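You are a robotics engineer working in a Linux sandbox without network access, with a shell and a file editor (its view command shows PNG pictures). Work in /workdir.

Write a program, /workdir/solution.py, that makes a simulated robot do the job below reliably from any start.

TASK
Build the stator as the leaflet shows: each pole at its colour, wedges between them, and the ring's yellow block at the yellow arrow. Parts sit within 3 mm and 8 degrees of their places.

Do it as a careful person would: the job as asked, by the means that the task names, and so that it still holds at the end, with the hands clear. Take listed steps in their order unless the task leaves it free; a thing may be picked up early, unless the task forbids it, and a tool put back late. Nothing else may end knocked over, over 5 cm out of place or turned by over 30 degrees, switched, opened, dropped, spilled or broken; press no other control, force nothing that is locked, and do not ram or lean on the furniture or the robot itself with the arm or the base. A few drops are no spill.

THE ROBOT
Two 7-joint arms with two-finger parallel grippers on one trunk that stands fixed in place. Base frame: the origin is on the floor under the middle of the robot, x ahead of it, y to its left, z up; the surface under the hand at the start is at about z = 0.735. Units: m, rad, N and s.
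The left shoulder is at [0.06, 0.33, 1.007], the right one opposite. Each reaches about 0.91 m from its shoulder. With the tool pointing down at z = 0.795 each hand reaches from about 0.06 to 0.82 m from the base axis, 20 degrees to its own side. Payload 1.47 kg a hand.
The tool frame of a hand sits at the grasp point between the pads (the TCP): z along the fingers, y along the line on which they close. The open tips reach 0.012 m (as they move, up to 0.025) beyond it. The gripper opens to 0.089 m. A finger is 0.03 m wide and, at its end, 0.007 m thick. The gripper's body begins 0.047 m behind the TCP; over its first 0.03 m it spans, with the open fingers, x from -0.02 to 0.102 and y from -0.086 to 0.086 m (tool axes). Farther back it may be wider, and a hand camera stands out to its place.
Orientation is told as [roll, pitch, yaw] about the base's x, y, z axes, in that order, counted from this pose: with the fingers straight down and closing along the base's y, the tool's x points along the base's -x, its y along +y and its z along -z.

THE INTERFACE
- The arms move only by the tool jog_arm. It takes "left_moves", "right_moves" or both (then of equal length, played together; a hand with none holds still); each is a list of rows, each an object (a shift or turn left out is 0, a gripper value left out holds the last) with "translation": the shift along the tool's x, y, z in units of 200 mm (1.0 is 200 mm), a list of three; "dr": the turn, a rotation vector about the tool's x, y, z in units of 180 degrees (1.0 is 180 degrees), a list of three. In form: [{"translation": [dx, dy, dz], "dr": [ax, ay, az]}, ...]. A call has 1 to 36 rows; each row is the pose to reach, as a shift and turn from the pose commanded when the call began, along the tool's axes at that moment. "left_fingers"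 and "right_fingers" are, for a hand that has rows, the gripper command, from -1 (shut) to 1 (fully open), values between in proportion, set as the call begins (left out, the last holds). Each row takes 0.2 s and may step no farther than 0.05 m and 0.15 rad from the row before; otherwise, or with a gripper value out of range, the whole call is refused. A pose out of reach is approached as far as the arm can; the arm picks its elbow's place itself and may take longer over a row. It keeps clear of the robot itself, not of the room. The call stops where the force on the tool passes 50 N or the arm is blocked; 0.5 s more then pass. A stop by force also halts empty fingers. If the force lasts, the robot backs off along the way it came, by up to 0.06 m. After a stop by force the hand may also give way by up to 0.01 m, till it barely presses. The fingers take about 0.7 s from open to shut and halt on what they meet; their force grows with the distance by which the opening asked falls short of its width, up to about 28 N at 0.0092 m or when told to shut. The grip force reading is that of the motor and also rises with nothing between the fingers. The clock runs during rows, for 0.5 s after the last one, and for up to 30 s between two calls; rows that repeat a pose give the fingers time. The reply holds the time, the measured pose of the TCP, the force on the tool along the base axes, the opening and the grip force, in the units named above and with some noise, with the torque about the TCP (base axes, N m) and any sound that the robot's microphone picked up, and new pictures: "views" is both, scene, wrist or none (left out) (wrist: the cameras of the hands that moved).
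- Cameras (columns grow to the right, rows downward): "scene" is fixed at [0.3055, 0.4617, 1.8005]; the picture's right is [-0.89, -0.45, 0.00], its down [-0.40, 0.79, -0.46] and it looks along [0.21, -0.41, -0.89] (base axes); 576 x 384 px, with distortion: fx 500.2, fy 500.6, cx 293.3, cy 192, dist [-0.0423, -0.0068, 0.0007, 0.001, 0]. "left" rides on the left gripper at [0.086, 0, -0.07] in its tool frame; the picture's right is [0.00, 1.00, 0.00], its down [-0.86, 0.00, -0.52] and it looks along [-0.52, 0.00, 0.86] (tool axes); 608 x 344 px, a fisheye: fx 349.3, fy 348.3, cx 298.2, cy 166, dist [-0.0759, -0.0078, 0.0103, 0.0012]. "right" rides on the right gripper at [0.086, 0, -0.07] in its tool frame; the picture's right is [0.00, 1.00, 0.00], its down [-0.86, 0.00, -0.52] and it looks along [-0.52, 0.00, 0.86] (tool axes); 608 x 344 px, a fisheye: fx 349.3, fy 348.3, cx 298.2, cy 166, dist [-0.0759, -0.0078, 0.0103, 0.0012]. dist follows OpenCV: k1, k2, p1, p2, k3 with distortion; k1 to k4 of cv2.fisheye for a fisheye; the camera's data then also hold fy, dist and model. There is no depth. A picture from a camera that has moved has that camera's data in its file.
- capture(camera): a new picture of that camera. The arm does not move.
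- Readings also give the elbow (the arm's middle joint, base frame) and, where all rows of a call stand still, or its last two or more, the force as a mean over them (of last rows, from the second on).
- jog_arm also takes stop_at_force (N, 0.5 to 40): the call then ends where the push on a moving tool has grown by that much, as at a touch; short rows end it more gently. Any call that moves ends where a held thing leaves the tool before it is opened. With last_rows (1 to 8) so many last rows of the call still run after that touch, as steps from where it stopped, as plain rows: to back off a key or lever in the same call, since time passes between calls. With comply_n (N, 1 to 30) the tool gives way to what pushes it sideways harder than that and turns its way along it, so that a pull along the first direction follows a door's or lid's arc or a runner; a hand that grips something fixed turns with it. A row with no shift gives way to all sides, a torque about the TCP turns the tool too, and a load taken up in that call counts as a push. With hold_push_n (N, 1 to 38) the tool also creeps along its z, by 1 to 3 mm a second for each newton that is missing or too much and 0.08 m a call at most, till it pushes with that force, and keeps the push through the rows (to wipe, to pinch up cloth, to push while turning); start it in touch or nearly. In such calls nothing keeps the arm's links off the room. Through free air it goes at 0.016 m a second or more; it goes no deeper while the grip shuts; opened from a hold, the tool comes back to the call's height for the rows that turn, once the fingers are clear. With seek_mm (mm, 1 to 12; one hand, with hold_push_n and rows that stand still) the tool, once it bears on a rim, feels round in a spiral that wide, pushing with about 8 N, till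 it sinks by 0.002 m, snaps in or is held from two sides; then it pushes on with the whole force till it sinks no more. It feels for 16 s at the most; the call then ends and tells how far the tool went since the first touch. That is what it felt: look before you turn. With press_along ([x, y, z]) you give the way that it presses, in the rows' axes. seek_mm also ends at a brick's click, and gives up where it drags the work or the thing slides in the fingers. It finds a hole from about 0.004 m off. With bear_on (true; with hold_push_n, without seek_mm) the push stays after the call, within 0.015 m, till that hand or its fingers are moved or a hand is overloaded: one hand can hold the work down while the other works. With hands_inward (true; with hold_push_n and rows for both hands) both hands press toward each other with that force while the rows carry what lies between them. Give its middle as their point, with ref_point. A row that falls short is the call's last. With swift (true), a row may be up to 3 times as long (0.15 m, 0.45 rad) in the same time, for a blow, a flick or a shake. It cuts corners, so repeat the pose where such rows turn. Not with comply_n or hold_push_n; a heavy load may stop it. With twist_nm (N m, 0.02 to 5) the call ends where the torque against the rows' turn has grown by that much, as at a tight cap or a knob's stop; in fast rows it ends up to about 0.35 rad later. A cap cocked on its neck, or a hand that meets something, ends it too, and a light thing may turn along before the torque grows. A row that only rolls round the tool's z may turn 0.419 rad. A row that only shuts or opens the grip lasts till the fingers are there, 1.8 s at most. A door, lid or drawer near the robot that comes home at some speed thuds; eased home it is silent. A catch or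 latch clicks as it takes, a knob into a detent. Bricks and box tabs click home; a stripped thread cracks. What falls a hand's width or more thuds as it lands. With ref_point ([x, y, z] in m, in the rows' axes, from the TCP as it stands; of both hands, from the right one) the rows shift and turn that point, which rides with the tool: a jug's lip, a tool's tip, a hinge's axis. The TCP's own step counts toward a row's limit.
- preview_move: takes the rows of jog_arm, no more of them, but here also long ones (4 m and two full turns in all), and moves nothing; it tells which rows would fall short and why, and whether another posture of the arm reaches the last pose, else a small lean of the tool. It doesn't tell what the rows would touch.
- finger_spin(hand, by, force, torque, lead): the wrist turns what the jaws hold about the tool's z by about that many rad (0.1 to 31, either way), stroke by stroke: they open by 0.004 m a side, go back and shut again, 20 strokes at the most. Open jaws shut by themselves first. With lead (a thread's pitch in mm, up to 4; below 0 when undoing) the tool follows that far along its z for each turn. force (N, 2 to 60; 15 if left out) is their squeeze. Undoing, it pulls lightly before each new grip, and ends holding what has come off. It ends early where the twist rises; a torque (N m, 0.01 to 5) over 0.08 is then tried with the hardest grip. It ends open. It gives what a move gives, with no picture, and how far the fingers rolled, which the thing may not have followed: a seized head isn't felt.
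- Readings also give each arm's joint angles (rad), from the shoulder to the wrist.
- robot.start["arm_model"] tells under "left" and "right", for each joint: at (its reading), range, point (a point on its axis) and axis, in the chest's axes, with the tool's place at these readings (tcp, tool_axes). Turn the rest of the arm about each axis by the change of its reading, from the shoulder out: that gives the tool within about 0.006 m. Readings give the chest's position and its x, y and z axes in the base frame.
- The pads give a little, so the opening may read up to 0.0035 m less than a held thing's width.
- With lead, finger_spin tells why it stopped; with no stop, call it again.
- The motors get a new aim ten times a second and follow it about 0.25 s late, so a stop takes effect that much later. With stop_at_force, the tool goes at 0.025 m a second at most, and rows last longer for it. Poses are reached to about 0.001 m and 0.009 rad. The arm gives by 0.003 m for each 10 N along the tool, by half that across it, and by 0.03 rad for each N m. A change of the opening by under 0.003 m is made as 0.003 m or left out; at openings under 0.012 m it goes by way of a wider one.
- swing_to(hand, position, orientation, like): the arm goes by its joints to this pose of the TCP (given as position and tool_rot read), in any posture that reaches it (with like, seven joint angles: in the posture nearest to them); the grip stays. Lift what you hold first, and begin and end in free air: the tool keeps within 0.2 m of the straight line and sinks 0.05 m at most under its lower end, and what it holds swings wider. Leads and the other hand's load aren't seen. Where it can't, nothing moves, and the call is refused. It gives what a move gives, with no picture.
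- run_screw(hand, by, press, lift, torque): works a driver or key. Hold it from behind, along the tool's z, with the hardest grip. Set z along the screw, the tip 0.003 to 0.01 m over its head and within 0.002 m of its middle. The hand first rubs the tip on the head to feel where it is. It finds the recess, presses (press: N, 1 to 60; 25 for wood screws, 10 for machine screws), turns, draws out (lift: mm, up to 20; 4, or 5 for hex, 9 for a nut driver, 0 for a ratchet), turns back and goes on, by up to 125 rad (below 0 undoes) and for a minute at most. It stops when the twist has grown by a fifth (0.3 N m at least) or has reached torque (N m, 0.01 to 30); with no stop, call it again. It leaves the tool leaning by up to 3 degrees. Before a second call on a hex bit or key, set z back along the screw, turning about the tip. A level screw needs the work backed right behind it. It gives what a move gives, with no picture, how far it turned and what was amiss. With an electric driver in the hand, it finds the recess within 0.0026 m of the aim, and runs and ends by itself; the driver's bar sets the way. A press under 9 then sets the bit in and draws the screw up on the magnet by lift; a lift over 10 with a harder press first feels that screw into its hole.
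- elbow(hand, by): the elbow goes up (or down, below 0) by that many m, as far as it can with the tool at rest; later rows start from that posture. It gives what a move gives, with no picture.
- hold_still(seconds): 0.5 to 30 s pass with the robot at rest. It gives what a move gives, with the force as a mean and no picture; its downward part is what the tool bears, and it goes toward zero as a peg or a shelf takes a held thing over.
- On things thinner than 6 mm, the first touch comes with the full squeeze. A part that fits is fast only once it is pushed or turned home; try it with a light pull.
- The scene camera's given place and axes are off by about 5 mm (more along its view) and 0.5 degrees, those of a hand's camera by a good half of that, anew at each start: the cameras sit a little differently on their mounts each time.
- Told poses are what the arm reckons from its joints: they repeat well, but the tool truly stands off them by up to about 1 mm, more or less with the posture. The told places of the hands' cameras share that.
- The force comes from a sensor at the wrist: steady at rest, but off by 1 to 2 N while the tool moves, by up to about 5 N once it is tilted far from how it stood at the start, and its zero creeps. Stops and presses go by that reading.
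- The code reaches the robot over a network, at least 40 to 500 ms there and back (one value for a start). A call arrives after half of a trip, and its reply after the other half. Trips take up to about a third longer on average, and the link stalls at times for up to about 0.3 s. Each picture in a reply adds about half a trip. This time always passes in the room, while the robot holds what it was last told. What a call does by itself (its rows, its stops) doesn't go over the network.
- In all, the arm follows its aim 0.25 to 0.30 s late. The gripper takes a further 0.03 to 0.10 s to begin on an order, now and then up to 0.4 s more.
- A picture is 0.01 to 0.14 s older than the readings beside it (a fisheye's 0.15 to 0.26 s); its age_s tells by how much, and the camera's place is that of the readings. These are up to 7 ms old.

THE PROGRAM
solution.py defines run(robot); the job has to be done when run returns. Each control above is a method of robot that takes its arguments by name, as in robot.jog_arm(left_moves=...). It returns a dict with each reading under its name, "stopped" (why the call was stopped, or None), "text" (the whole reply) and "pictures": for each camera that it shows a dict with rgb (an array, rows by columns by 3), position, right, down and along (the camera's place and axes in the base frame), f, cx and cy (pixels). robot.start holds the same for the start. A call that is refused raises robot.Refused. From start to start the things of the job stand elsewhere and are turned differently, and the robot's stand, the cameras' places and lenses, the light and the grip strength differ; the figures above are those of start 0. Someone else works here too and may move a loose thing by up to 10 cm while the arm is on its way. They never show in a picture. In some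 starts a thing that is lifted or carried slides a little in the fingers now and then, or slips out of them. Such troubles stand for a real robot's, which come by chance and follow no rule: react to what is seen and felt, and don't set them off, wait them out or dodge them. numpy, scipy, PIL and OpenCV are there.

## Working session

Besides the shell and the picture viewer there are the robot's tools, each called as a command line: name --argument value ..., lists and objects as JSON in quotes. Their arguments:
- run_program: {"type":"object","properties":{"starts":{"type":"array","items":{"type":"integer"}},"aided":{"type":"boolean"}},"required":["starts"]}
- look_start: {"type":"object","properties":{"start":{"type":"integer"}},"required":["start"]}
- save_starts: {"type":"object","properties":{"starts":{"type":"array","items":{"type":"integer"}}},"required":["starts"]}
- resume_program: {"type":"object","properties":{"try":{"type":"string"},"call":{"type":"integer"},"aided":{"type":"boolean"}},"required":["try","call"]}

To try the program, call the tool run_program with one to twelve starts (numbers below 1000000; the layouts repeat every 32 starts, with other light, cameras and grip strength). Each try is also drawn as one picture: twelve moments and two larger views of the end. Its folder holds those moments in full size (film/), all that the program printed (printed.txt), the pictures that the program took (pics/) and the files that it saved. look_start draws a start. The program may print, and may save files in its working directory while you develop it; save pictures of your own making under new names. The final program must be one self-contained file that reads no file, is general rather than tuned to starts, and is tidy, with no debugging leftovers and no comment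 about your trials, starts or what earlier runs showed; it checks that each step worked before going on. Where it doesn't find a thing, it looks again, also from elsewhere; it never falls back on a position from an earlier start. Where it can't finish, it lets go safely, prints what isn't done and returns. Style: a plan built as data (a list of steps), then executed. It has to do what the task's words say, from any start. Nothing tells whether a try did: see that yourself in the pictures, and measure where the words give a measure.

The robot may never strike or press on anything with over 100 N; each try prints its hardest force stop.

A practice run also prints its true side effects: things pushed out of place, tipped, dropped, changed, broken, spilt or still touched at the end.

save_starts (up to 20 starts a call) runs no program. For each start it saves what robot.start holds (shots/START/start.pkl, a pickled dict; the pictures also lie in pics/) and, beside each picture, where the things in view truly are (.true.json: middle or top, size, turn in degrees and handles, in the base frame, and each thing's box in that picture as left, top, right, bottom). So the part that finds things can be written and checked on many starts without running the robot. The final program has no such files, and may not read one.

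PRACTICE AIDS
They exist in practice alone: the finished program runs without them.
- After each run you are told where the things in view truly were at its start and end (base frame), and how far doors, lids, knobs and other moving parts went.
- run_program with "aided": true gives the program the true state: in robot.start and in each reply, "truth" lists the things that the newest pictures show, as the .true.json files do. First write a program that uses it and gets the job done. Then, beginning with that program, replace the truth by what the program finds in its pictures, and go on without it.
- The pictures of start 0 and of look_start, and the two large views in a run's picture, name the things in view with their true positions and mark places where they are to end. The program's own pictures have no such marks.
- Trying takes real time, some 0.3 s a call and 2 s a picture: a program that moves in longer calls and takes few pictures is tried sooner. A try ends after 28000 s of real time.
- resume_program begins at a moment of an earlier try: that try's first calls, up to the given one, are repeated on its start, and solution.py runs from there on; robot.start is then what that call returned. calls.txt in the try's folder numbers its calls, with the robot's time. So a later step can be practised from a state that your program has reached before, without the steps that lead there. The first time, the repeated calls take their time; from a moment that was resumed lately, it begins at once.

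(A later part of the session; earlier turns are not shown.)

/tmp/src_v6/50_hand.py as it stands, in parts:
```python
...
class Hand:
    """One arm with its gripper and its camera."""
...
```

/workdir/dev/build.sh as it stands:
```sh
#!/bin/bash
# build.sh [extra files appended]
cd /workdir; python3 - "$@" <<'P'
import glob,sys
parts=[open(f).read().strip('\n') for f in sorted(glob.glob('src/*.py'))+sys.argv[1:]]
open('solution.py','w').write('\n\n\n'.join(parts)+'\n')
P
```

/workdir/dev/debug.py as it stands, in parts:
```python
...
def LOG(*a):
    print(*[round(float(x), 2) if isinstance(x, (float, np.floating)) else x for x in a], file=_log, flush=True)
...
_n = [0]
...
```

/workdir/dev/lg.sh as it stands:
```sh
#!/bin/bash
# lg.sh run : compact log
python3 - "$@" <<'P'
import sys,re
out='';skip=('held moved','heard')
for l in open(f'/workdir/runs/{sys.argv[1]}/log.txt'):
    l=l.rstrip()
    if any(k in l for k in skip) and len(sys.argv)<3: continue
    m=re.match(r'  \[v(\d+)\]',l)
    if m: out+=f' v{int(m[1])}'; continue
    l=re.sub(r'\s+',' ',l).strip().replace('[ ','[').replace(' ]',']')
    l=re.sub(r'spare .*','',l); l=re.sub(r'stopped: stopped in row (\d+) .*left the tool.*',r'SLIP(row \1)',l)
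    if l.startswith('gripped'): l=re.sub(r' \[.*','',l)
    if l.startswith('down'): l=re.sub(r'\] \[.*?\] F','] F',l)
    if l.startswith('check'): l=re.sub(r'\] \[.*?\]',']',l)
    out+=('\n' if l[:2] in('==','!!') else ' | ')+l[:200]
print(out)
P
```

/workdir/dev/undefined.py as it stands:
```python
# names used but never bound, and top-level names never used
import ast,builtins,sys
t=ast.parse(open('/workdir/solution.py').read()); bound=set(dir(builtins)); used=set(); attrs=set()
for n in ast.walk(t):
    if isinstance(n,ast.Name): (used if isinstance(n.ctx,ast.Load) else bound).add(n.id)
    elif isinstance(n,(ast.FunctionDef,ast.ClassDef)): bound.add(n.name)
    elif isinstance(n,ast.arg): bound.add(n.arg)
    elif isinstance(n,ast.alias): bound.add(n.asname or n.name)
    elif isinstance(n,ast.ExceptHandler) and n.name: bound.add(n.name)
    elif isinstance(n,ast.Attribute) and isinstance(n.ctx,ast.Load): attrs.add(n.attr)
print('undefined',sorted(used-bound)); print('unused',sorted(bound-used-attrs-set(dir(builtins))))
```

```bash
cd /workdir && cat dev/debug.py dev/stress.py dev/expose.py dev/lg2.sh dev/summary.py
```

```text
import pickle, time as _time
np.set_printoptions(precision=1, suppress=True, linewidth=200)
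_log = open("log.txt", "w")
def LOG(*a):
    print(*[round(float(x), 2) if isinstance(x, (float, np.floating)) else x for x in a], file=_log, flush=True)
_look = Hand.look
_n = [0]
def look(self, *a):
    view = _look(self, *a)
    _n[0] += 1
    d = {k: v for k, v in self.reply.items() if k != "text"}
    d.update(camera=self.camera, held=self.held if self.load else None, kind=self.load.kind.name if self.load else None)
    if _b: d.update(yoke=_b[0].yoke, parts=[(p.kind.name, p.pose, p.seat) for p in _b[0].parts])
    pickle.dump(d, open(f"v{_n[0]:03d}_{self.side}.pkl", "wb"))
    LOG(f"  [v{_n[0]:03d}] t={self.reply['clock']}")
    return view
Hand.look = look
_b = []
_init = Builder.__init__
def init(self, robot):
    _init(self, robot); _b.append(self)
Builder.__init__ = init
_read = Hand.read
def read(self, reply):
    _read(self, reply)
    if reply.get("stopped") and "changed by as much" not in str(reply["stopped"]): LOG("  stopped:", reply["stopped"], reply["clock"])
    for k in reply:
        if "sound" in k or "heard" in k: LOG("  ", k, reply[k], reply["clock"])
Hand.read = read
_measure = Builder.measure
def measure(self, view, **k):
    h = self.hand; before = h.held
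    ok = _measure(self, view, **k)
    pad = frame((0, 0, 0.02)); ch = inv(pad) @ h.held @ inv(before) @ pad
    LOG("  held moved", ch[:3, 3] / MM, turn_of(ch) * 1000, "w", h.opening * 1000)
    return ok
Builder.measure = measure

_stock = Builder.take_stock
def stock(self, views, *a):
    t = _time.time(); before = list(self.parts); _stock(self, views, *a)
    if a and self.parts == before and not self.missing(): return
    LOG("  stock", len(views), "lost", [p.kind.name for p in before if p not in self.parts], "new", [(p.kind.name, (p.middle * 1000).round().astype(int).tolist(), round(np.degrees(tilt_of(p.pose)))) for p in self.parts if p not in before] if before else len(self.parts), "missing", [k.name for k in self.missing()], _time.time() - t)
Builder.take_stock = stock
_next = next_move
def next_move(*a):
    t = _time.time(); m = _next(*a)
    if _time.time() - t > 8: LOG("  planning took", _time.time() - t)
    return m
_rng = [None]; _dropped = set(); DROP = 0.5
_insert = Builder.insert
def insert(self, seat):
    h = self.hand; kind = h.load.kind
    if _rng[0] is None: _rng[0] = np.random.default_rng(int(np.asarray(h.robot.start["pictures"]["scene"]["rgb"], np.int64).sum()) + SEED)
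    rng = _rng[0]; key = (kind.name, len(free_seats(self.parts, kind)))
    if key not in _dropped:
        _dropped.add(key)
        if rng.random() < (0.9 if kind is RING else DROP):
            tool = self.yoke @ kind.seats[seat] @ inv(h.held)
            h.rise()
            way = rows([h.aim, *[h.above(p) for p in h.crossing(h.aim, h.above(tool), self.yoke[:3, 3])]], 0.03)
            way = way + [way[-1]] * 8
            k = int(rng.integers(1, len(way) - 6))
            LOG("  FORCED DROP at row", k, "of", len(way) - 8)
            h.play(way[:k]); load, h.load = h.load, None
            h.play(way[k:k + 4], h.opening + 8 * MM); h.set_fingers(0.0); h.load = load
            h.mind_load()
    return _insert(self, seat)
Builder.insert = insert
SEED = 0
def expose(rgb, gain, seed=0):
    if gain == 1: return rgb
    x = np.asarray(rgb, np.float32) / 255
    x = np.where(x < 0.04045, x / 12.92, ((x + 0.055) / 1.055) ** 2.4) * gain
    x = 255 * np.where(x < 0.0031308, x * 12.92, 1.055 * x ** (1 / 2.4) - 0.055)
    x = np.minimum(x, 255) + np.random.default_rng(seed).normal(0, 1.0, x.shape)
    return np.clip(x.round(), 0, 255).astype(np.uint8)
#!/bin/bash
# lg2.sh run from count : short log lines
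/workdir/dev/lg.sh $1 | sed -E 's/ \| stock [12] lost \[\] new \[\] missing \[\] [0-9.]+//g; s/ \| planning took [0-9.]+//g; s/missing \[\] //g; s/lost \[\] //g; s/([0-9]\.[0-9])[0-9]/\1/g; s/stopped in row/ST/g' | tail -n +$2 | head -$3 | cut -c1-${4:-420}
import pickle, json, glob
import numpy as np
for i in range(32):
    s=pickle.load(open(f'shots/{i}/start.pkl','rb'))
    th={}
    allt=[]
    for c in ['scene','left','right']:
        for t in json.load(open(f'shots/{i}/pics/000_{c}.true.json'))['things']:
            th[(t['name'],tuple(t['centre']))]=t
    print('==',i,'L',s['left_position'],s['left_tool_rot'],'R',s['right_position'],s['right_tool_rot'],'cam',s['pictures']['scene']['position'], s['chest position'], len(th))
    for k in sorted(th):
        t=th[k]
        if 'wedge' in t['name']: continue
        print('   ',t['name'],t['centre'],t['yaw'],t['size'],t['tilt'])
    print('    wedges',[(t['centre'][:2],t['yaw']) for t in th.values() if 'wedge' in t['name']])
```

```bash
cd /workdir && cat > dev/stress4.py <<'E'
def expose(rgb, gain, seed=0):
    if gain == 1: return rgb
    x = np.asarray(rgb, np.float32) / 255
    x = np.where(x < 0.04045, x / 12.92, ((x + 0.055) / 1.055) ** 2.4) * gain
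    x = 255 * np.where(x < 0.0031308, x * 12.92, 1.055 * x ** (1 / 2.4) - 0.055)
    x = np.minimum(x, 255) + np.random.default_rng(seed).normal(0, 1.0, x.shape)
    return np.clip(x.round(), 0, 255).astype(np.uint8)
_gain = {}
_read4 = Hand.read
def read4(self, reply):
    if not _gain:
        k = int(np.asarray(self.robot.start["pictures"]["scene"]["rgb"], np.int64).sum()) % 6
        _gain.update(zip(("left", "right"), [(6, 1), (6, 1), (4, 1), (0.16, 1), (1, 6), (3, 3)][k]))
        LOG("!! GAINS", _gain); print(_gain)
    pic = (reply.get("pictures") or {}).get(self.side)
    if pic is not None and reply is not self.robot.start:
        pic["rgb"] = expose(pic["rgb"], _gain[self.side], _n[0])
    _read4(self, reply)
Hand.read = read4
E
dev/build.sh dev/debug.py dev/stress4.py && python dev/undefined.py; cat dev/lg.sh; cat dev/lum2.py; ls runs | tail -22
```

```text
undefined []
unused ['_']
#!/bin/bash
# lg.sh run : compact log
python3 - "$@" <<'P'
import sys,re
out='';skip=('held moved','heard')
for l in open(f'/workdir/runs/{sys.argv[1]}/log.txt'):
    l=l.rstrip()
    if any(k in l for k in skip) and len(sys.argv)<3: continue
    m=re.match(r'  \[v(\d+)\]',l)
    if m: out+=f' v{int(m[1])}'; continue
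    l=re.sub(r'\s+',' ',l).strip().replace('[ ','[').replace(' ]',']')
    l=re.sub(r'spare .*','',l); l=re.sub(r'stopped: stopped in row (\d+) .*left the tool.*',r'SLIP(row \1)',l)
    if l.startswith('gripped'): l=re.sub(r' \[.*','',l)
    if l.startswith('down'): l=re.sub(r'\] \[.*?\] F','] F',l)
    if l.startswith('check'): l=re.sub(r'\] \[.*?\]',']',l)
    out+=('\n' if l[:2] in('==','!!') else ' | ')+l[:200]
print(out)
P
import glob,pickle,numpy as np,cv2
rows=[]
for f in glob.glob('/workdir/shots/*/start.pkl'):
    s=int(f.split('/')[-2]); d=pickle.load(open(f,'rb'))
    for side in ('left','right','scene'):
        im=np.asarray(d['pictures'][side]['rgb']); g=im[...,1].astype(np.float32)
        rows.append((side,s,g.mean(),(im.max(2)>=250).mean(),im.reshape(-1,3).mean(0),np.median(abs(g-cv2.blur(g,(3,3)))),im))
ims=[]
for side in ('left','right','scene'):
    L=sorted([r for r in rows if r[0]==side],key=lambda r:r[2]); print(side,len(L),np.percentile([r[2] for r in L],[5,25,50,75,95]).round())
    print('  dark',[(r[1],round(r[2])) for r in L[:6]]); print('  bright',[(r[1],round(r[2]),round(r[3],2)) for r in L[-6:]])
    C=np.array([np.log(r[4]/r[4][1])[[0,2]] for r in L]); print('  cast',C.min(0).round(2),C.max(0).round(2),'noise',sorted(round(float(r[5]),1) for r in L)[-4:])
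    if side!='scene':
        row=[]
        for r in L[:3]+L[-3:]:
            im=cv2.resize(r[6],(304,172),interpolation=cv2.INTER_AREA)[:,:,::-1].copy(); cv2.putText(im,f'{r[1]} {side}',(5,20),0,.6,(255,0,255),2); row.append(im)
        ims.append(np.hstack(row))
cv2.imwrite('/workdir/view/a.png',np.vstack(ims))
025_start1037
025_start1038
025_start1039
025_start1041
025_start1043
025_start1044
026_start2048
026_start2054
026_start2066
026_start2069
026_start2070
026_start2072
026_start2073
026_start2074
026_start2075
026_start2076
026_start2077
026_start2079
032_start2054
032_start5035
032_start5080
033_start2069
```

run_program --starts '[3073,3078,3088,3090,3095,3101,3102,3083]'

```text
start 3073: the program ran to its end; ended at 414 s after 223 calls; force stops 0; side effects: none; picture: runs/034_start3073/film.png
truly, at the start (base frame, m): red wound pole middle [0.568, 0.165, 0.784], turned -90.0 degrees; green slot wedge middle [0.537, -0.15, 0.78], turned -90.0 degrees; white wound pole middle [0.642, 0.244, 0.784], turned 137.0 degrees; green slot wedge middle [0.537, -0.212, 0.78], turned -90.0 degrees; blue wound pole middle [0.565, 0.24, 0.784], turned 90.0 degrees; green slot wedge middle [0.537, -0.274, 0.78], turned -90.0 degrees; red wound pole middle [0.728, 0.166, 0.784], turned -136.0 degrees; green slot wedge middle [0.602, -0.15, 0.78], turned -90.0 degrees; white wound pole middle [0.747, 0.242, 0.784], turned 0.0 degrees; green slot wedge middle [0.602, -0.212, 0.78], turned -90.0 degrees; blue wound pole middle [0.647, 0.175, 0.784], turned -119.0 degrees; green slot wedge middle [0.602, -0.274, 0.78], turned -90.0 degrees; connection ring middle [0.722, -0.215, 0.767], turned -90.0 degrees; stator yoke middle [0.652, 0.0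, 0.775], turned -90.0 degrees; stator kit board middle [0.652, 0.0, 0.757], turned -90.0 degrees
truly, at the end (base frame, m): red wound pole middle [0.694, 0.025, 0.796], turned -60.0 degrees; green slot wedge middle [0.677, 0.044, 0.792], turned -30.0 degrees; white wound pole middle [0.652, -0.049, 0.796], turned -180.0 degrees; green slot wedge middle [0.627, 0.043, 0.792], turned 30.0 degrees; blue wound pole middle [0.61, 0.024, 0.796], turned 60.0 degrees; green slot wedge middle [0.627, -0.043, 0.792], turned 150.0 degrees; red wound pole middle [0.611, -0.024, 0.796], turned 120.0 degrees; green slot wedge middle [0.702, 0.0, 0.792], turned -90.0 degrees; white wound pole middle [0.652, 0.049, 0.796], turned 0.0 degrees; green slot wedge middle [0.677, -0.043, 0.792], turned -150.0 degrees; blue wound pole middle [0.693, -0.024, 0.796], turned -118.0 degrees; green slot wedge middle [0.603, 0.0, 0.792], turned 89.0 degrees; connection ring middle [0.652, 0.0, 0.835], turned -90.0 degrees
{'left': 1, 'right': 6}
The stator is built.

start 3078: the program ran to its end; ended at 7205 s after 1681 calls; force stops 0; side effects: none; picture: runs/034_start3078/film.png
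truly, at the start (base frame, m): red wound pole middle [0.618, 0.065, 0.784], turned -90.0 degrees; green slot wedge middle [0.587, -0.25, 0.78], turned -90.0 degrees; white wound pole middle [0.707, 0.142, 0.784], turned 0.0 degrees; green slot wedge middle [0.587, -0.312, 0.78], turned -90.0 degrees; blue wound pole middle [0.626, 0.122, 0.784], turned -168.0 degrees; green slot wedge middle [0.587, -0.374, 0.78], turned -90.0 degrees; red wound pole middle [0.808, 0.052, 0.784], turned 137.0 degrees; green slot wedge middle [0.652, -0.25, 0.78], turned -90.0 degrees; white wound pole middle [0.797, 0.142, 0.784], turned 0.0 degrees; green slot wedge middle [0.652, -0.312, 0.78], turned -90.0 degrees; blue wound pole middle [0.723, 0.061, 0.784], turned -167.0 degrees; green slot wedge middle [0.652, -0.374, 0.78], turned -90.0 degrees; connection ring middle [0.772, -0.315, 0.767], turned -90.0 degrees; stator yoke middle [0.702, -0.1, 0.775], turned -90.0 degrees; stator kit board middle [0.702, -0.1, 0.757], turned -90.0 degrees
truly, at the end (base frame, m): red wound pole middle [0.744, -0.076, 0.796], turned -59.0 degrees; green slot wedge middle [0.587, -0.25, 0.78], turned -90.0 degrees; white wound pole middle [0.702, -0.051, 0.796], turned 0.0 degrees; green slot wedge middle [0.587, -0.312, 0.78], turned -90.0 degrees; blue wound pole middle [0.626, 0.122, 0.784], turned -168.0 degrees; green slot wedge middle [0.587, -0.374, 0.78], turned -90.0 degrees; red wound pole middle [0.66, -0.123, 0.796], turned 122.0 degrees; green slot wedge middle [0.652, -0.25, 0.78], turned -90.0 degrees; white wound pole middle [0.797, 0.142, 0.784], turned 0.0 degrees; green slot wedge middle [0.652, -0.312, 0.78], turned -90.0 degrees; blue wound pole middle [0.723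, 0.061, 0.784], turned -167.0 degrees; green slot wedge middle [0.652, -0.374, 0.78], turned -90.0 degrees; connection ring middle [0.772, -0.315, 0.767], turned -90.0 degrees
{'left': 6, 'right': 1}
seat white pole 2 of 2: no white pole is to be seen and reached
seat white pole 2 of 2: no white pole is to be seen and reached
seat white pole 2 of 2: no white pole is to be seen and reached
seat white pole 2 of 2: no white pole is to be seen and reached
seat white pole 2 of 2: no white pole is to be seen and reached
seat white pole 2 of 2: no white pole is to be seen and reached
seat white pole 2 of 2: no white pole is to be seen and reached
seat white pole 2 of 2: no white pole is to be seen and reached
seat white pole 2 of 2: no white pole is to be seen and reached
seat white pole 2 of 2: no white pole is to be seen and reached
Not done: seat white pole 2 of 2, seat blue pole 1 of 2, seat blue pole 2 of 2, seat wedge 1 of 6, seat wedge 2 of 6, seat wedge 3 of 6, seat wedge 4 of 6, seat wedge 5 of 6, seat wedge 6 of 6, seat ring 1 of 1

start 3088: the program ran to its end; ended at 5794 s after 1563 calls; force stops 0; side effects: none; picture: runs/034_start3088/film.png
truly, at the start (base frame, m): red wound pole middle [0.618, 0.115, 0.784], turned -90.0 degrees; green slot wedge middle [0.587, -0.2, 0.78], turned -90.0 degrees; white wound pole middle [0.707, 0.192, 0.784], turned 0.0 degrees; green slot wedge middle [0.587, -0.262, 0.78], turned -90.0 degrees; blue wound pole middle [0.615, 0.19, 0.784], turned 90.0 degrees; green slot wedge middle [0.587, -0.324, 0.78], turned -90.0 degrees; red wound pole middle [0.798, 0.115, 0.784], turned -90.0 degrees; green slot wedge middle [0.652, -0.2, 0.78], turned -90.0 degrees; white wound pole middle [0.782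, 0.199, 0.784], turned -179.0 degrees; green slot wedge middle [0.652, -0.262, 0.78], turned -90.0 degrees; blue wound pole middle [0.705, 0.115, 0.784], turned 90.0 degrees; green slot wedge middle [0.652, -0.324, 0.78], turned -90.0 degrees; connection ring middle [0.772, -0.265, 0.767], turned -90.0 degrees; stator yoke middle [0.702, -0.05, 0.775], turned -90.0 degrees
truly, at the end (base frame, m): red wound pole middle [0.66, -0.074, 0.796], turned 120.0 degrees; green slot wedge middle [0.587, -0.2, 0.78], turned -90.0 degrees; white wound pole middle [0.702, -0.001, 0.796], turned 0.0 degrees; green slot wedge middle [0.587, -0.262, 0.78], turned -90.0 degrees; blue wound pole middle [0.615, 0.19, 0.784], turned 90.0 degrees; green slot wedge middle [0.587, -0.324, 0.78], turned -90.0 degrees; red wound pole middle [0.744, -0.026, 0.796], turned -60.0 degrees; green slot wedge middle [0.652, -0.2, 0.78], turned -90.0 degrees; white wound pole middle [0.782, 0.199, 0.784], turned -179.0 degrees; green slot wedge middle [0.652, -0.262, 0.78], turned -90.0 degrees; blue wound pole middle [0.705, 0.115, 0.784], turned 90.0 degrees; green slot wedge middle [0.652, -0.324, 0.78], turned -90.0 degrees; connection ring middle [0.772, -0.265, 0.767], turned -90.0 degrees
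{'left': 4, 'right': 1}
seat white pole 2 of 2: no white pole is to be seen and reached
seat white pole 2 of 2: no white pole is to be seen and reached
seat white pole 2 of 2: no white pole is to be seen and reached
seat white pole 2 of 2: no white pole is to be seen and reached
seat white pole 2 of 2: no white pole is to be seen and reached
seat white pole 2 of 2: no white pole is to be seen and reached
seat white pole 2 of 2: no white pole is to be seen and reached
seat white pole 2 of 2: no white pole is to be seen and reached
seat white pole 2 of 2: no white pole is to be seen and reached
seat white pole 2 of 2: no white pole is to be seen and reached
Not done: seat white pole 2 of 2, seat blue pole 1 of 2, seat blue pole 2 of 2, seat wedge 1 of 6, seat wedge 2 of 6, seat wedge 3 of 6, seat wedge 4 of 6, seat wedge 5 of 6, seat wedge 6 of 6, seat ring 1 of 1

start 3090: the program ran to its end; ended at 1317 s after 440 calls; force stops 0; side effects: none; picture: runs/034_start3090/film.png
truly, at the start (base frame, m): red wound pole middle [0.618, 0.115, 0.784], turned -90.0 degrees; green slot wedge middle [0.587, -0.2, 0.78], turned -90.0 degrees; white wound pole middle [0.707, 0.192, 0.784], turned 0.0 degrees; green slot wedge middle [0.587, -0.262, 0.78], turned -90.0 degrees; blue wound pole middle [0.615, 0.19, 0.784], turned 90.0 degrees; green slot wedge middle [0.587, -0.324, 0.78], turned -90.0 degrees; red wound pole middle [0.803, 0.098, 0.784], turned 152.0 degrees; green slot wedge middle [0.652, -0.2, 0.78], turned -90.0 degrees; white wound pole middle [0.813, 0.186, 0.784], turned 68.0 degrees; green slot wedge middle [0.652, -0.262, 0.78], turned -90.0 degrees; blue wound pole middle [0.721, 0.102, 0.784], turned -170.0 degrees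; green slot wedge middle [0.652, -0.324, 0.78], turned -90.0 degrees; connection ring middle [0.772, -0.265, 0.767], turned -90.0 degrees
truly, at the end (base frame, m): red wound pole middle [0.744, -0.025, 0.796], turned -60.0 degrees; green slot wedge middle [0.727, -0.006, 0.792], turned -30.0 degrees; white wound pole middle [0.702, -0.001, 0.796], turned 0.0 degrees; green slot wedge middle [0.677, -0.093, 0.792], turned 150.0 degrees; blue wound pole middle [0.66, -0.026, 0.796], turned 60.0 degrees; green slot wedge middle [0.652, -0.05, 0.792], turned 89.0 degrees; red wound pole middle [0.66, -0.074, 0.796], turned 120.0 degrees; green slot wedge middle [0.751, -0.05, 0.792], turned -91.0 degrees; white wound pole middle [0.702, -0.098, 0.796], turned -179.0 degrees; green slot wedge middle [0.727, -0.093, 0.792], turned -150.0 degrees; blue wound pole middle [0.744, -0.074, 0.796], turned -120.0 degrees; green slot wedge middle [0.677, -0.007, 0.792], turned 31.0 degrees; connection ring middle [0.701, -0.049, 0.835], turned -90.0 degrees
{'left': 6, 'right': 1}
seat blue pole 1 of 2: the blue pole slipped out of the fingers
seat wedge 3 of 6: the wedge slipped out of the fingers
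The stator is built.

start 3095: the program ran to its end; ended at 826 s after 296 calls; force stops 0; side effects: none; picture: runs/034_start3095/film.png
truly, at the start (base frame, m): red wound pole middle [0.568, 0.065, 0.784], turned -90.0 degrees; green slot wedge middle [0.537, -0.25, 0.78], turned -90.0 degrees; white wound pole middle [0.674, 0.134, 0.784], turned -73.0 degrees; green slot wedge middle [0.537, -0.312, 0.78], turned -90.0 degrees; blue wound pole middle [0.565, 0.14, 0.784], turned 90.0 degrees; green slot wedge middle [0.537, -0.374, 0.78], turned -90.0 degrees; red wound pole middle [0.748, 0.065, 0.784], turned -90.0 degrees; green slot wedge middle [0.602, -0.25, 0.78], turned -90.0 degrees; white wound pole middle [0.747, 0.142, 0.784], turned 0.0 degrees; green slot wedge middle [0.602, -0.312, 0.78], turned -90.0 degrees; blue wound pole middle [0.655, 0.065, 0.784], turned 90.0 degrees; green slot wedge middle [0.602, -0.374, 0.78], turned -90.0 degrees; connection ring middle [0.722, -0.315, 0.767], turned -90.0 degrees; stator yoke middle [0.652, -0.1, 0.775], turned -90.0 degrees; stator kit board middle [0.652, -0.1, 0.757], turned -90.0 degrees
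truly, at the end (base frame, m): red wound pole middle [0.61, -0.124, 0.796], turned 120.0 degrees; green slot wedge middle [0.677, -0.057, 0.792], turned -30.0 degrees; white wound pole middle [0.652, -0.148, 0.796], turned -179.0 degrees; green slot wedge middle [0.627, -0.057, 0.792], turned 30.0 degrees; blue wound pole middle [0.694, -0.124, 0.796], turned -120.0 degrees; green slot wedge middle [0.602, -0.1, 0.792], turned 90.0 degrees; red wound pole middle [0.694, -0.076, 0.796], turned -60.0 degrees; green slot wedge middle [0.702, -0.1, 0.792], turned -90.0 degrees; white wound pole middle [0.652, -0.051, 0.796], turned 0.0 degrees; green slot wedge middle [0.627, -0.142, 0.792], turned 150.0 degrees; blue wound pole middle [0.61, -0.076, 0.796], turned 60.0 degrees; green slot wedge middle [0.677, -0.143, 0.792], turned -150.0 degrees; connection ring middle [0.652, -0.099, 0.835], turned -90.0 degrees
{'left': 4, 'right': 1}
The stator is built.

start 3101: the program ran to its end; ended at 6994 s after 1536 calls; force stops 0; side effects: none; picture: runs/034_start3101/film.png
truly, at the start (base frame, m): red wound pole middle [0.618, 0.115, 0.784], turned -90.0 degrees; green slot wedge middle [0.587, -0.2, 0.78], turned -90.0 degrees; white wound pole middle [0.707, 0.192, 0.784], turned 0.0 degrees; green slot wedge middle [0.587, -0.262, 0.78], turned -90.0 degrees; blue wound pole middle [0.615, 0.19, 0.784], turned 90.0 degrees; green slot wedge middle [0.587, -0.324, 0.78], turned -90.0 degrees; red wound pole middle [0.808, 0.104, 0.784], turned 176.0 degrees; green slot wedge middle [0.652, -0.2, 0.78], turned -90.0 degrees; white wound pole middle [0.804, 0.178, 0.784], turned -164.0 degrees; green slot wedge middle [0.652, -0.262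, 0.78], turned -90.0 degrees; blue wound pole middle [0.722, 0.101, 0.784], turned -169.0 degrees; green slot wedge middle [0.652, -0.324, 0.78], turned -90.0 degrees; connection ring middle [0.772, -0.265, 0.767], turned -90.0 degrees
truly, at the end (base frame, m): red wound pole middle [0.744, -0.026, 0.796], turned -59.0 degrees; green slot wedge middle [0.587, -0.2, 0.78], turned -90.0 degrees; white wound pole middle [0.702, -0.001, 0.796], turned 0.0 degrees; green slot wedge middle [0.587, -0.262, 0.78], turned -90.0 degrees; blue wound pole middle [0.615, 0.19, 0.784], turned 90.0 degrees; green slot wedge middle [0.587, -0.324, 0.78], turned -90.0 degrees; red wound pole middle [0.661, -0.074, 0.796], turned 120.0 degrees; green slot wedge middle [0.652, -0.2, 0.78], turned -90.0 degrees; white wound pole middle [0.805, 0.178, 0.784], turned -162.0 degrees; green slot wedge middle [0.652, -0.262, 0.78], turned -90.0 degrees; blue wound pole middle [0.722, 0.101, 0.784], turned -169.0 degrees; green slot wedge middle [0.652, -0.324, 0.78], turned -90.0 degrees; connection ring middle [0.772, -0.265, 0.767], turned -90.0 degrees
{'left': 6, 'right': 1}
seat white pole 2 of 2: the fingers met something on their way to the white pole
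seat white pole 2 of 2: no white pole is to be seen and reached
seat white pole 2 of 2: the fingers met something on their way to the white pole
seat white pole 2 of 2: no white pole is to be seen and reached
seat white pole 2 of 2: no white pole is to be seen and reached
seat white pole 2 of 2: no white pole is to be seen and reached
seat white pole 2 of 2: no white pole is to be seen and reached
seat white pole 2 of 2: no white pole is to be seen and reached
seat white pole 2 of 2: the fingers met something on their way to the white pole
seat white pole 2 of 2: no white pole is to be seen and reached
Not done: seat white pole 2 of 2, seat blue pole 1 of 2, seat blue pole 2 of 2, seat wedge 1 of 6, seat wedge 2 of 6, seat wedge 3 of 6, seat wedge 4 of 6, seat wedge 5 of 6, seat wedge 6 of 6, seat ring 1 of 1

start 3102: the program ran to its end; ended at 5770 s after 1378 calls; force stops 0; side effects: none; picture: runs/034_start3102/film.png
truly, at the start (base frame, m): red wound pole middle [0.6, 0.101, 0.784], turned 24.0 degrees; green slot wedge middle [0.587, -0.2, 0.78], turned -90.0 degrees; white wound pole middle [0.707, 0.192, 0.784], turned 0.0 degrees; green slot wedge middle [0.587, -0.262, 0.78], turned -90.0 degrees; blue wound pole middle [0.615, 0.19, 0.784], turned 90.0 degrees; green slot wedge middle [0.587, -0.324, 0.78], turned -90.0 degrees; red wound pole middle [0.798, 0.115, 0.784], turned -90.0 degrees; green slot wedge middle [0.652, -0.2, 0.78], turned -90.0 degrees; white wound pole middle [0.797, 0.192, 0.784], turned 0.0 degrees; green slot wedge middle [0.652, -0.262, 0.78], turned -90.0 degrees; blue wound pole middle [0.705, 0.115, 0.784], turned 90.0 degrees; green slot wedge middle [0.652, -0.324, 0.78], turned -90.0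 degrees; connection ring middle [0.772, -0.265, 0.767], turned -90.0 degrees
truly, at the end (base frame, m): red wound pole middle [0.66, -0.074, 0.796], turned 121.0 degrees; green slot wedge middle [0.587, -0.2, 0.78], turned -90.0 degrees; white wound pole middle [0.702, -0.001, 0.796], turned 0.0 degrees; green slot wedge middle [0.587, -0.262, 0.78], turned -90.0 degrees; blue wound pole middle [0.615, 0.19, 0.784], turned 90.0 degrees; green slot wedge middle [0.587, -0.324, 0.78], turned -90.0 degrees; red wound pole middle [0.744, -0.026, 0.796], turned -60.0 degrees; green slot wedge middle [0.652, -0.2, 0.78], turned -90.0 degrees; white wound pole middle [0.797, 0.192, 0.784], turned 0.0 degrees; green slot wedge middle [0.652, -0.262, 0.78], turned -90.0 degrees; blue wound pole middle [0.705, 0.115, 0.784], turned 90.0 degrees; green slot wedge middle [0.652, -0.324, 0.78], turned -90.0 degrees; connection ring middle [0.772, -0.265, 0.767], turned -90.0 degrees
{'left': 6, 'right': 1}
seat white pole 2 of 2: no white pole is to be seen and reached
seat white pole 2 of 2: no white pole is to be seen and reached
seat white pole 2 of 2: no white pole is to be seen and reached
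seat white pole 2 of 2: no white pole is to be seen and reached
seat white pole 2 of 2: no white pole is to be seen and reached
seat white pole 2 of 2: no white pole is to be seen and reached
seat white pole 2 of 2: no white pole is to be seen and reached
seat white pole 2 of 2: no white pole is to be seen and reached
seat white pole 2 of 2: no white pole is to be seen and reached
seat white pole 2 of 2: no white pole is to be seen and reached
Not done: seat white pole 2 of 2, seat blue pole 1 of 2, seat blue pole 2 of 2, seat wedge 1 of 6, seat wedge 2 of 6, seat wedge 3 of 6, seat wedge 4 of 6, seat wedge 5 of 6, seat wedge 6 of 6, seat ring 1 of 1

start 3083: the program ran to its end; ended at 1218 s after 512 calls; force stops 0; side effects: none; picture: runs/034_start3083/film.png
truly, at the start (base frame, m): red wound pole middle [0.568, 0.265, 0.784], turned -90.0 degrees; green slot wedge middle [0.537, -0.05, 0.78], turned -90.0 degrees; white wound pole middle [0.657, 0.342, 0.784], turned 0.0 degrees; green slot wedge middle [0.537, -0.112, 0.78], turned -90.0 degrees; blue wound pole middle [0.565, 0.34, 0.784], turned 90.0 degrees; green slot wedge middle [0.537, -0.174, 0.78], turned -90.0 degrees; red wound pole middle [0.748, 0.265, 0.784], turned -90.0 degrees; green slot wedge middle [0.602, -0.05, 0.78], turned -90.0 degrees; white wound pole middle [0.766, 0.351, 0.784], turned -155.0 degrees; green slot wedge middle [0.602, -0.112, 0.78], turned -90.0 degrees; blue wound pole middle [0.655, 0.265, 0.784], turned 90.0 degrees; green slot wedge middle [0.602, -0.174, 0.78], turned -90.0 degrees; connection ring middle [0.722, -0.115, 0.767], turned -90.0 degrees; stator yoke middle [0.652, 0.1, 0.775], turned -90.0 degrees; stator kit board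 middle [0.652, 0.1, 0.757], turned -90.0 degrees
truly, at the end (base frame, m): red wound pole middle [0.61, 0.076, 0.796], turned 120.0 degrees; green slot wedge middle [0.627, 0.057, 0.792], turned 150.0 degrees; white wound pole middle [0.652, 0.149, 0.796], turned 0.0 degrees; green slot wedge middle [0.602, 0.101, 0.792], turned 90.0 degrees; blue wound pole middle [0.694, 0.076, 0.796], turned -120.0 degrees; green slot wedge middle [0.702, 0.1, 0.792], turned -90.0 degrees; red wound pole middle [0.694, 0.124, 0.796], turned -60.0 degrees; green slot wedge middle [0.627, 0.143, 0.792], turned 30.0 degrees; white wound pole middle [0.652, 0.052, 0.796], turned -180.0 degrees; green slot wedge middle [0.677, 0.143, 0.792], turned -30.0 degrees; blue wound pole middle [0.61, 0.124, 0.796], turned 60.0 degrees; green slot wedge middle [0.676, 0.057, 0.792], turned -150.0 degrees; connection ring middle [0.652, 0.1, 0.835], turned -90.0 degrees
{'left': 0.16, 'right': 1}
seat red pole 2 of 2: the red pole slipped out of the fingers
seat red pole 2 of 2: the fingers missed the red pole
seat red pole 2 of 2: the red pole slipped out of the fingers
seat white pole 2 of 2: the white pole slipped out of the fingers
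seat white pole 2 of 2: the white pole slipped out of the fingers
seat blue pole 2 of 2: the blue pole slipped out of the fingers
seat wedge 3 of 6: the wedge slipped out of the fingers
seat wedge 6 of 6: the wedge slipped out of the fingers
The stator is built.
```

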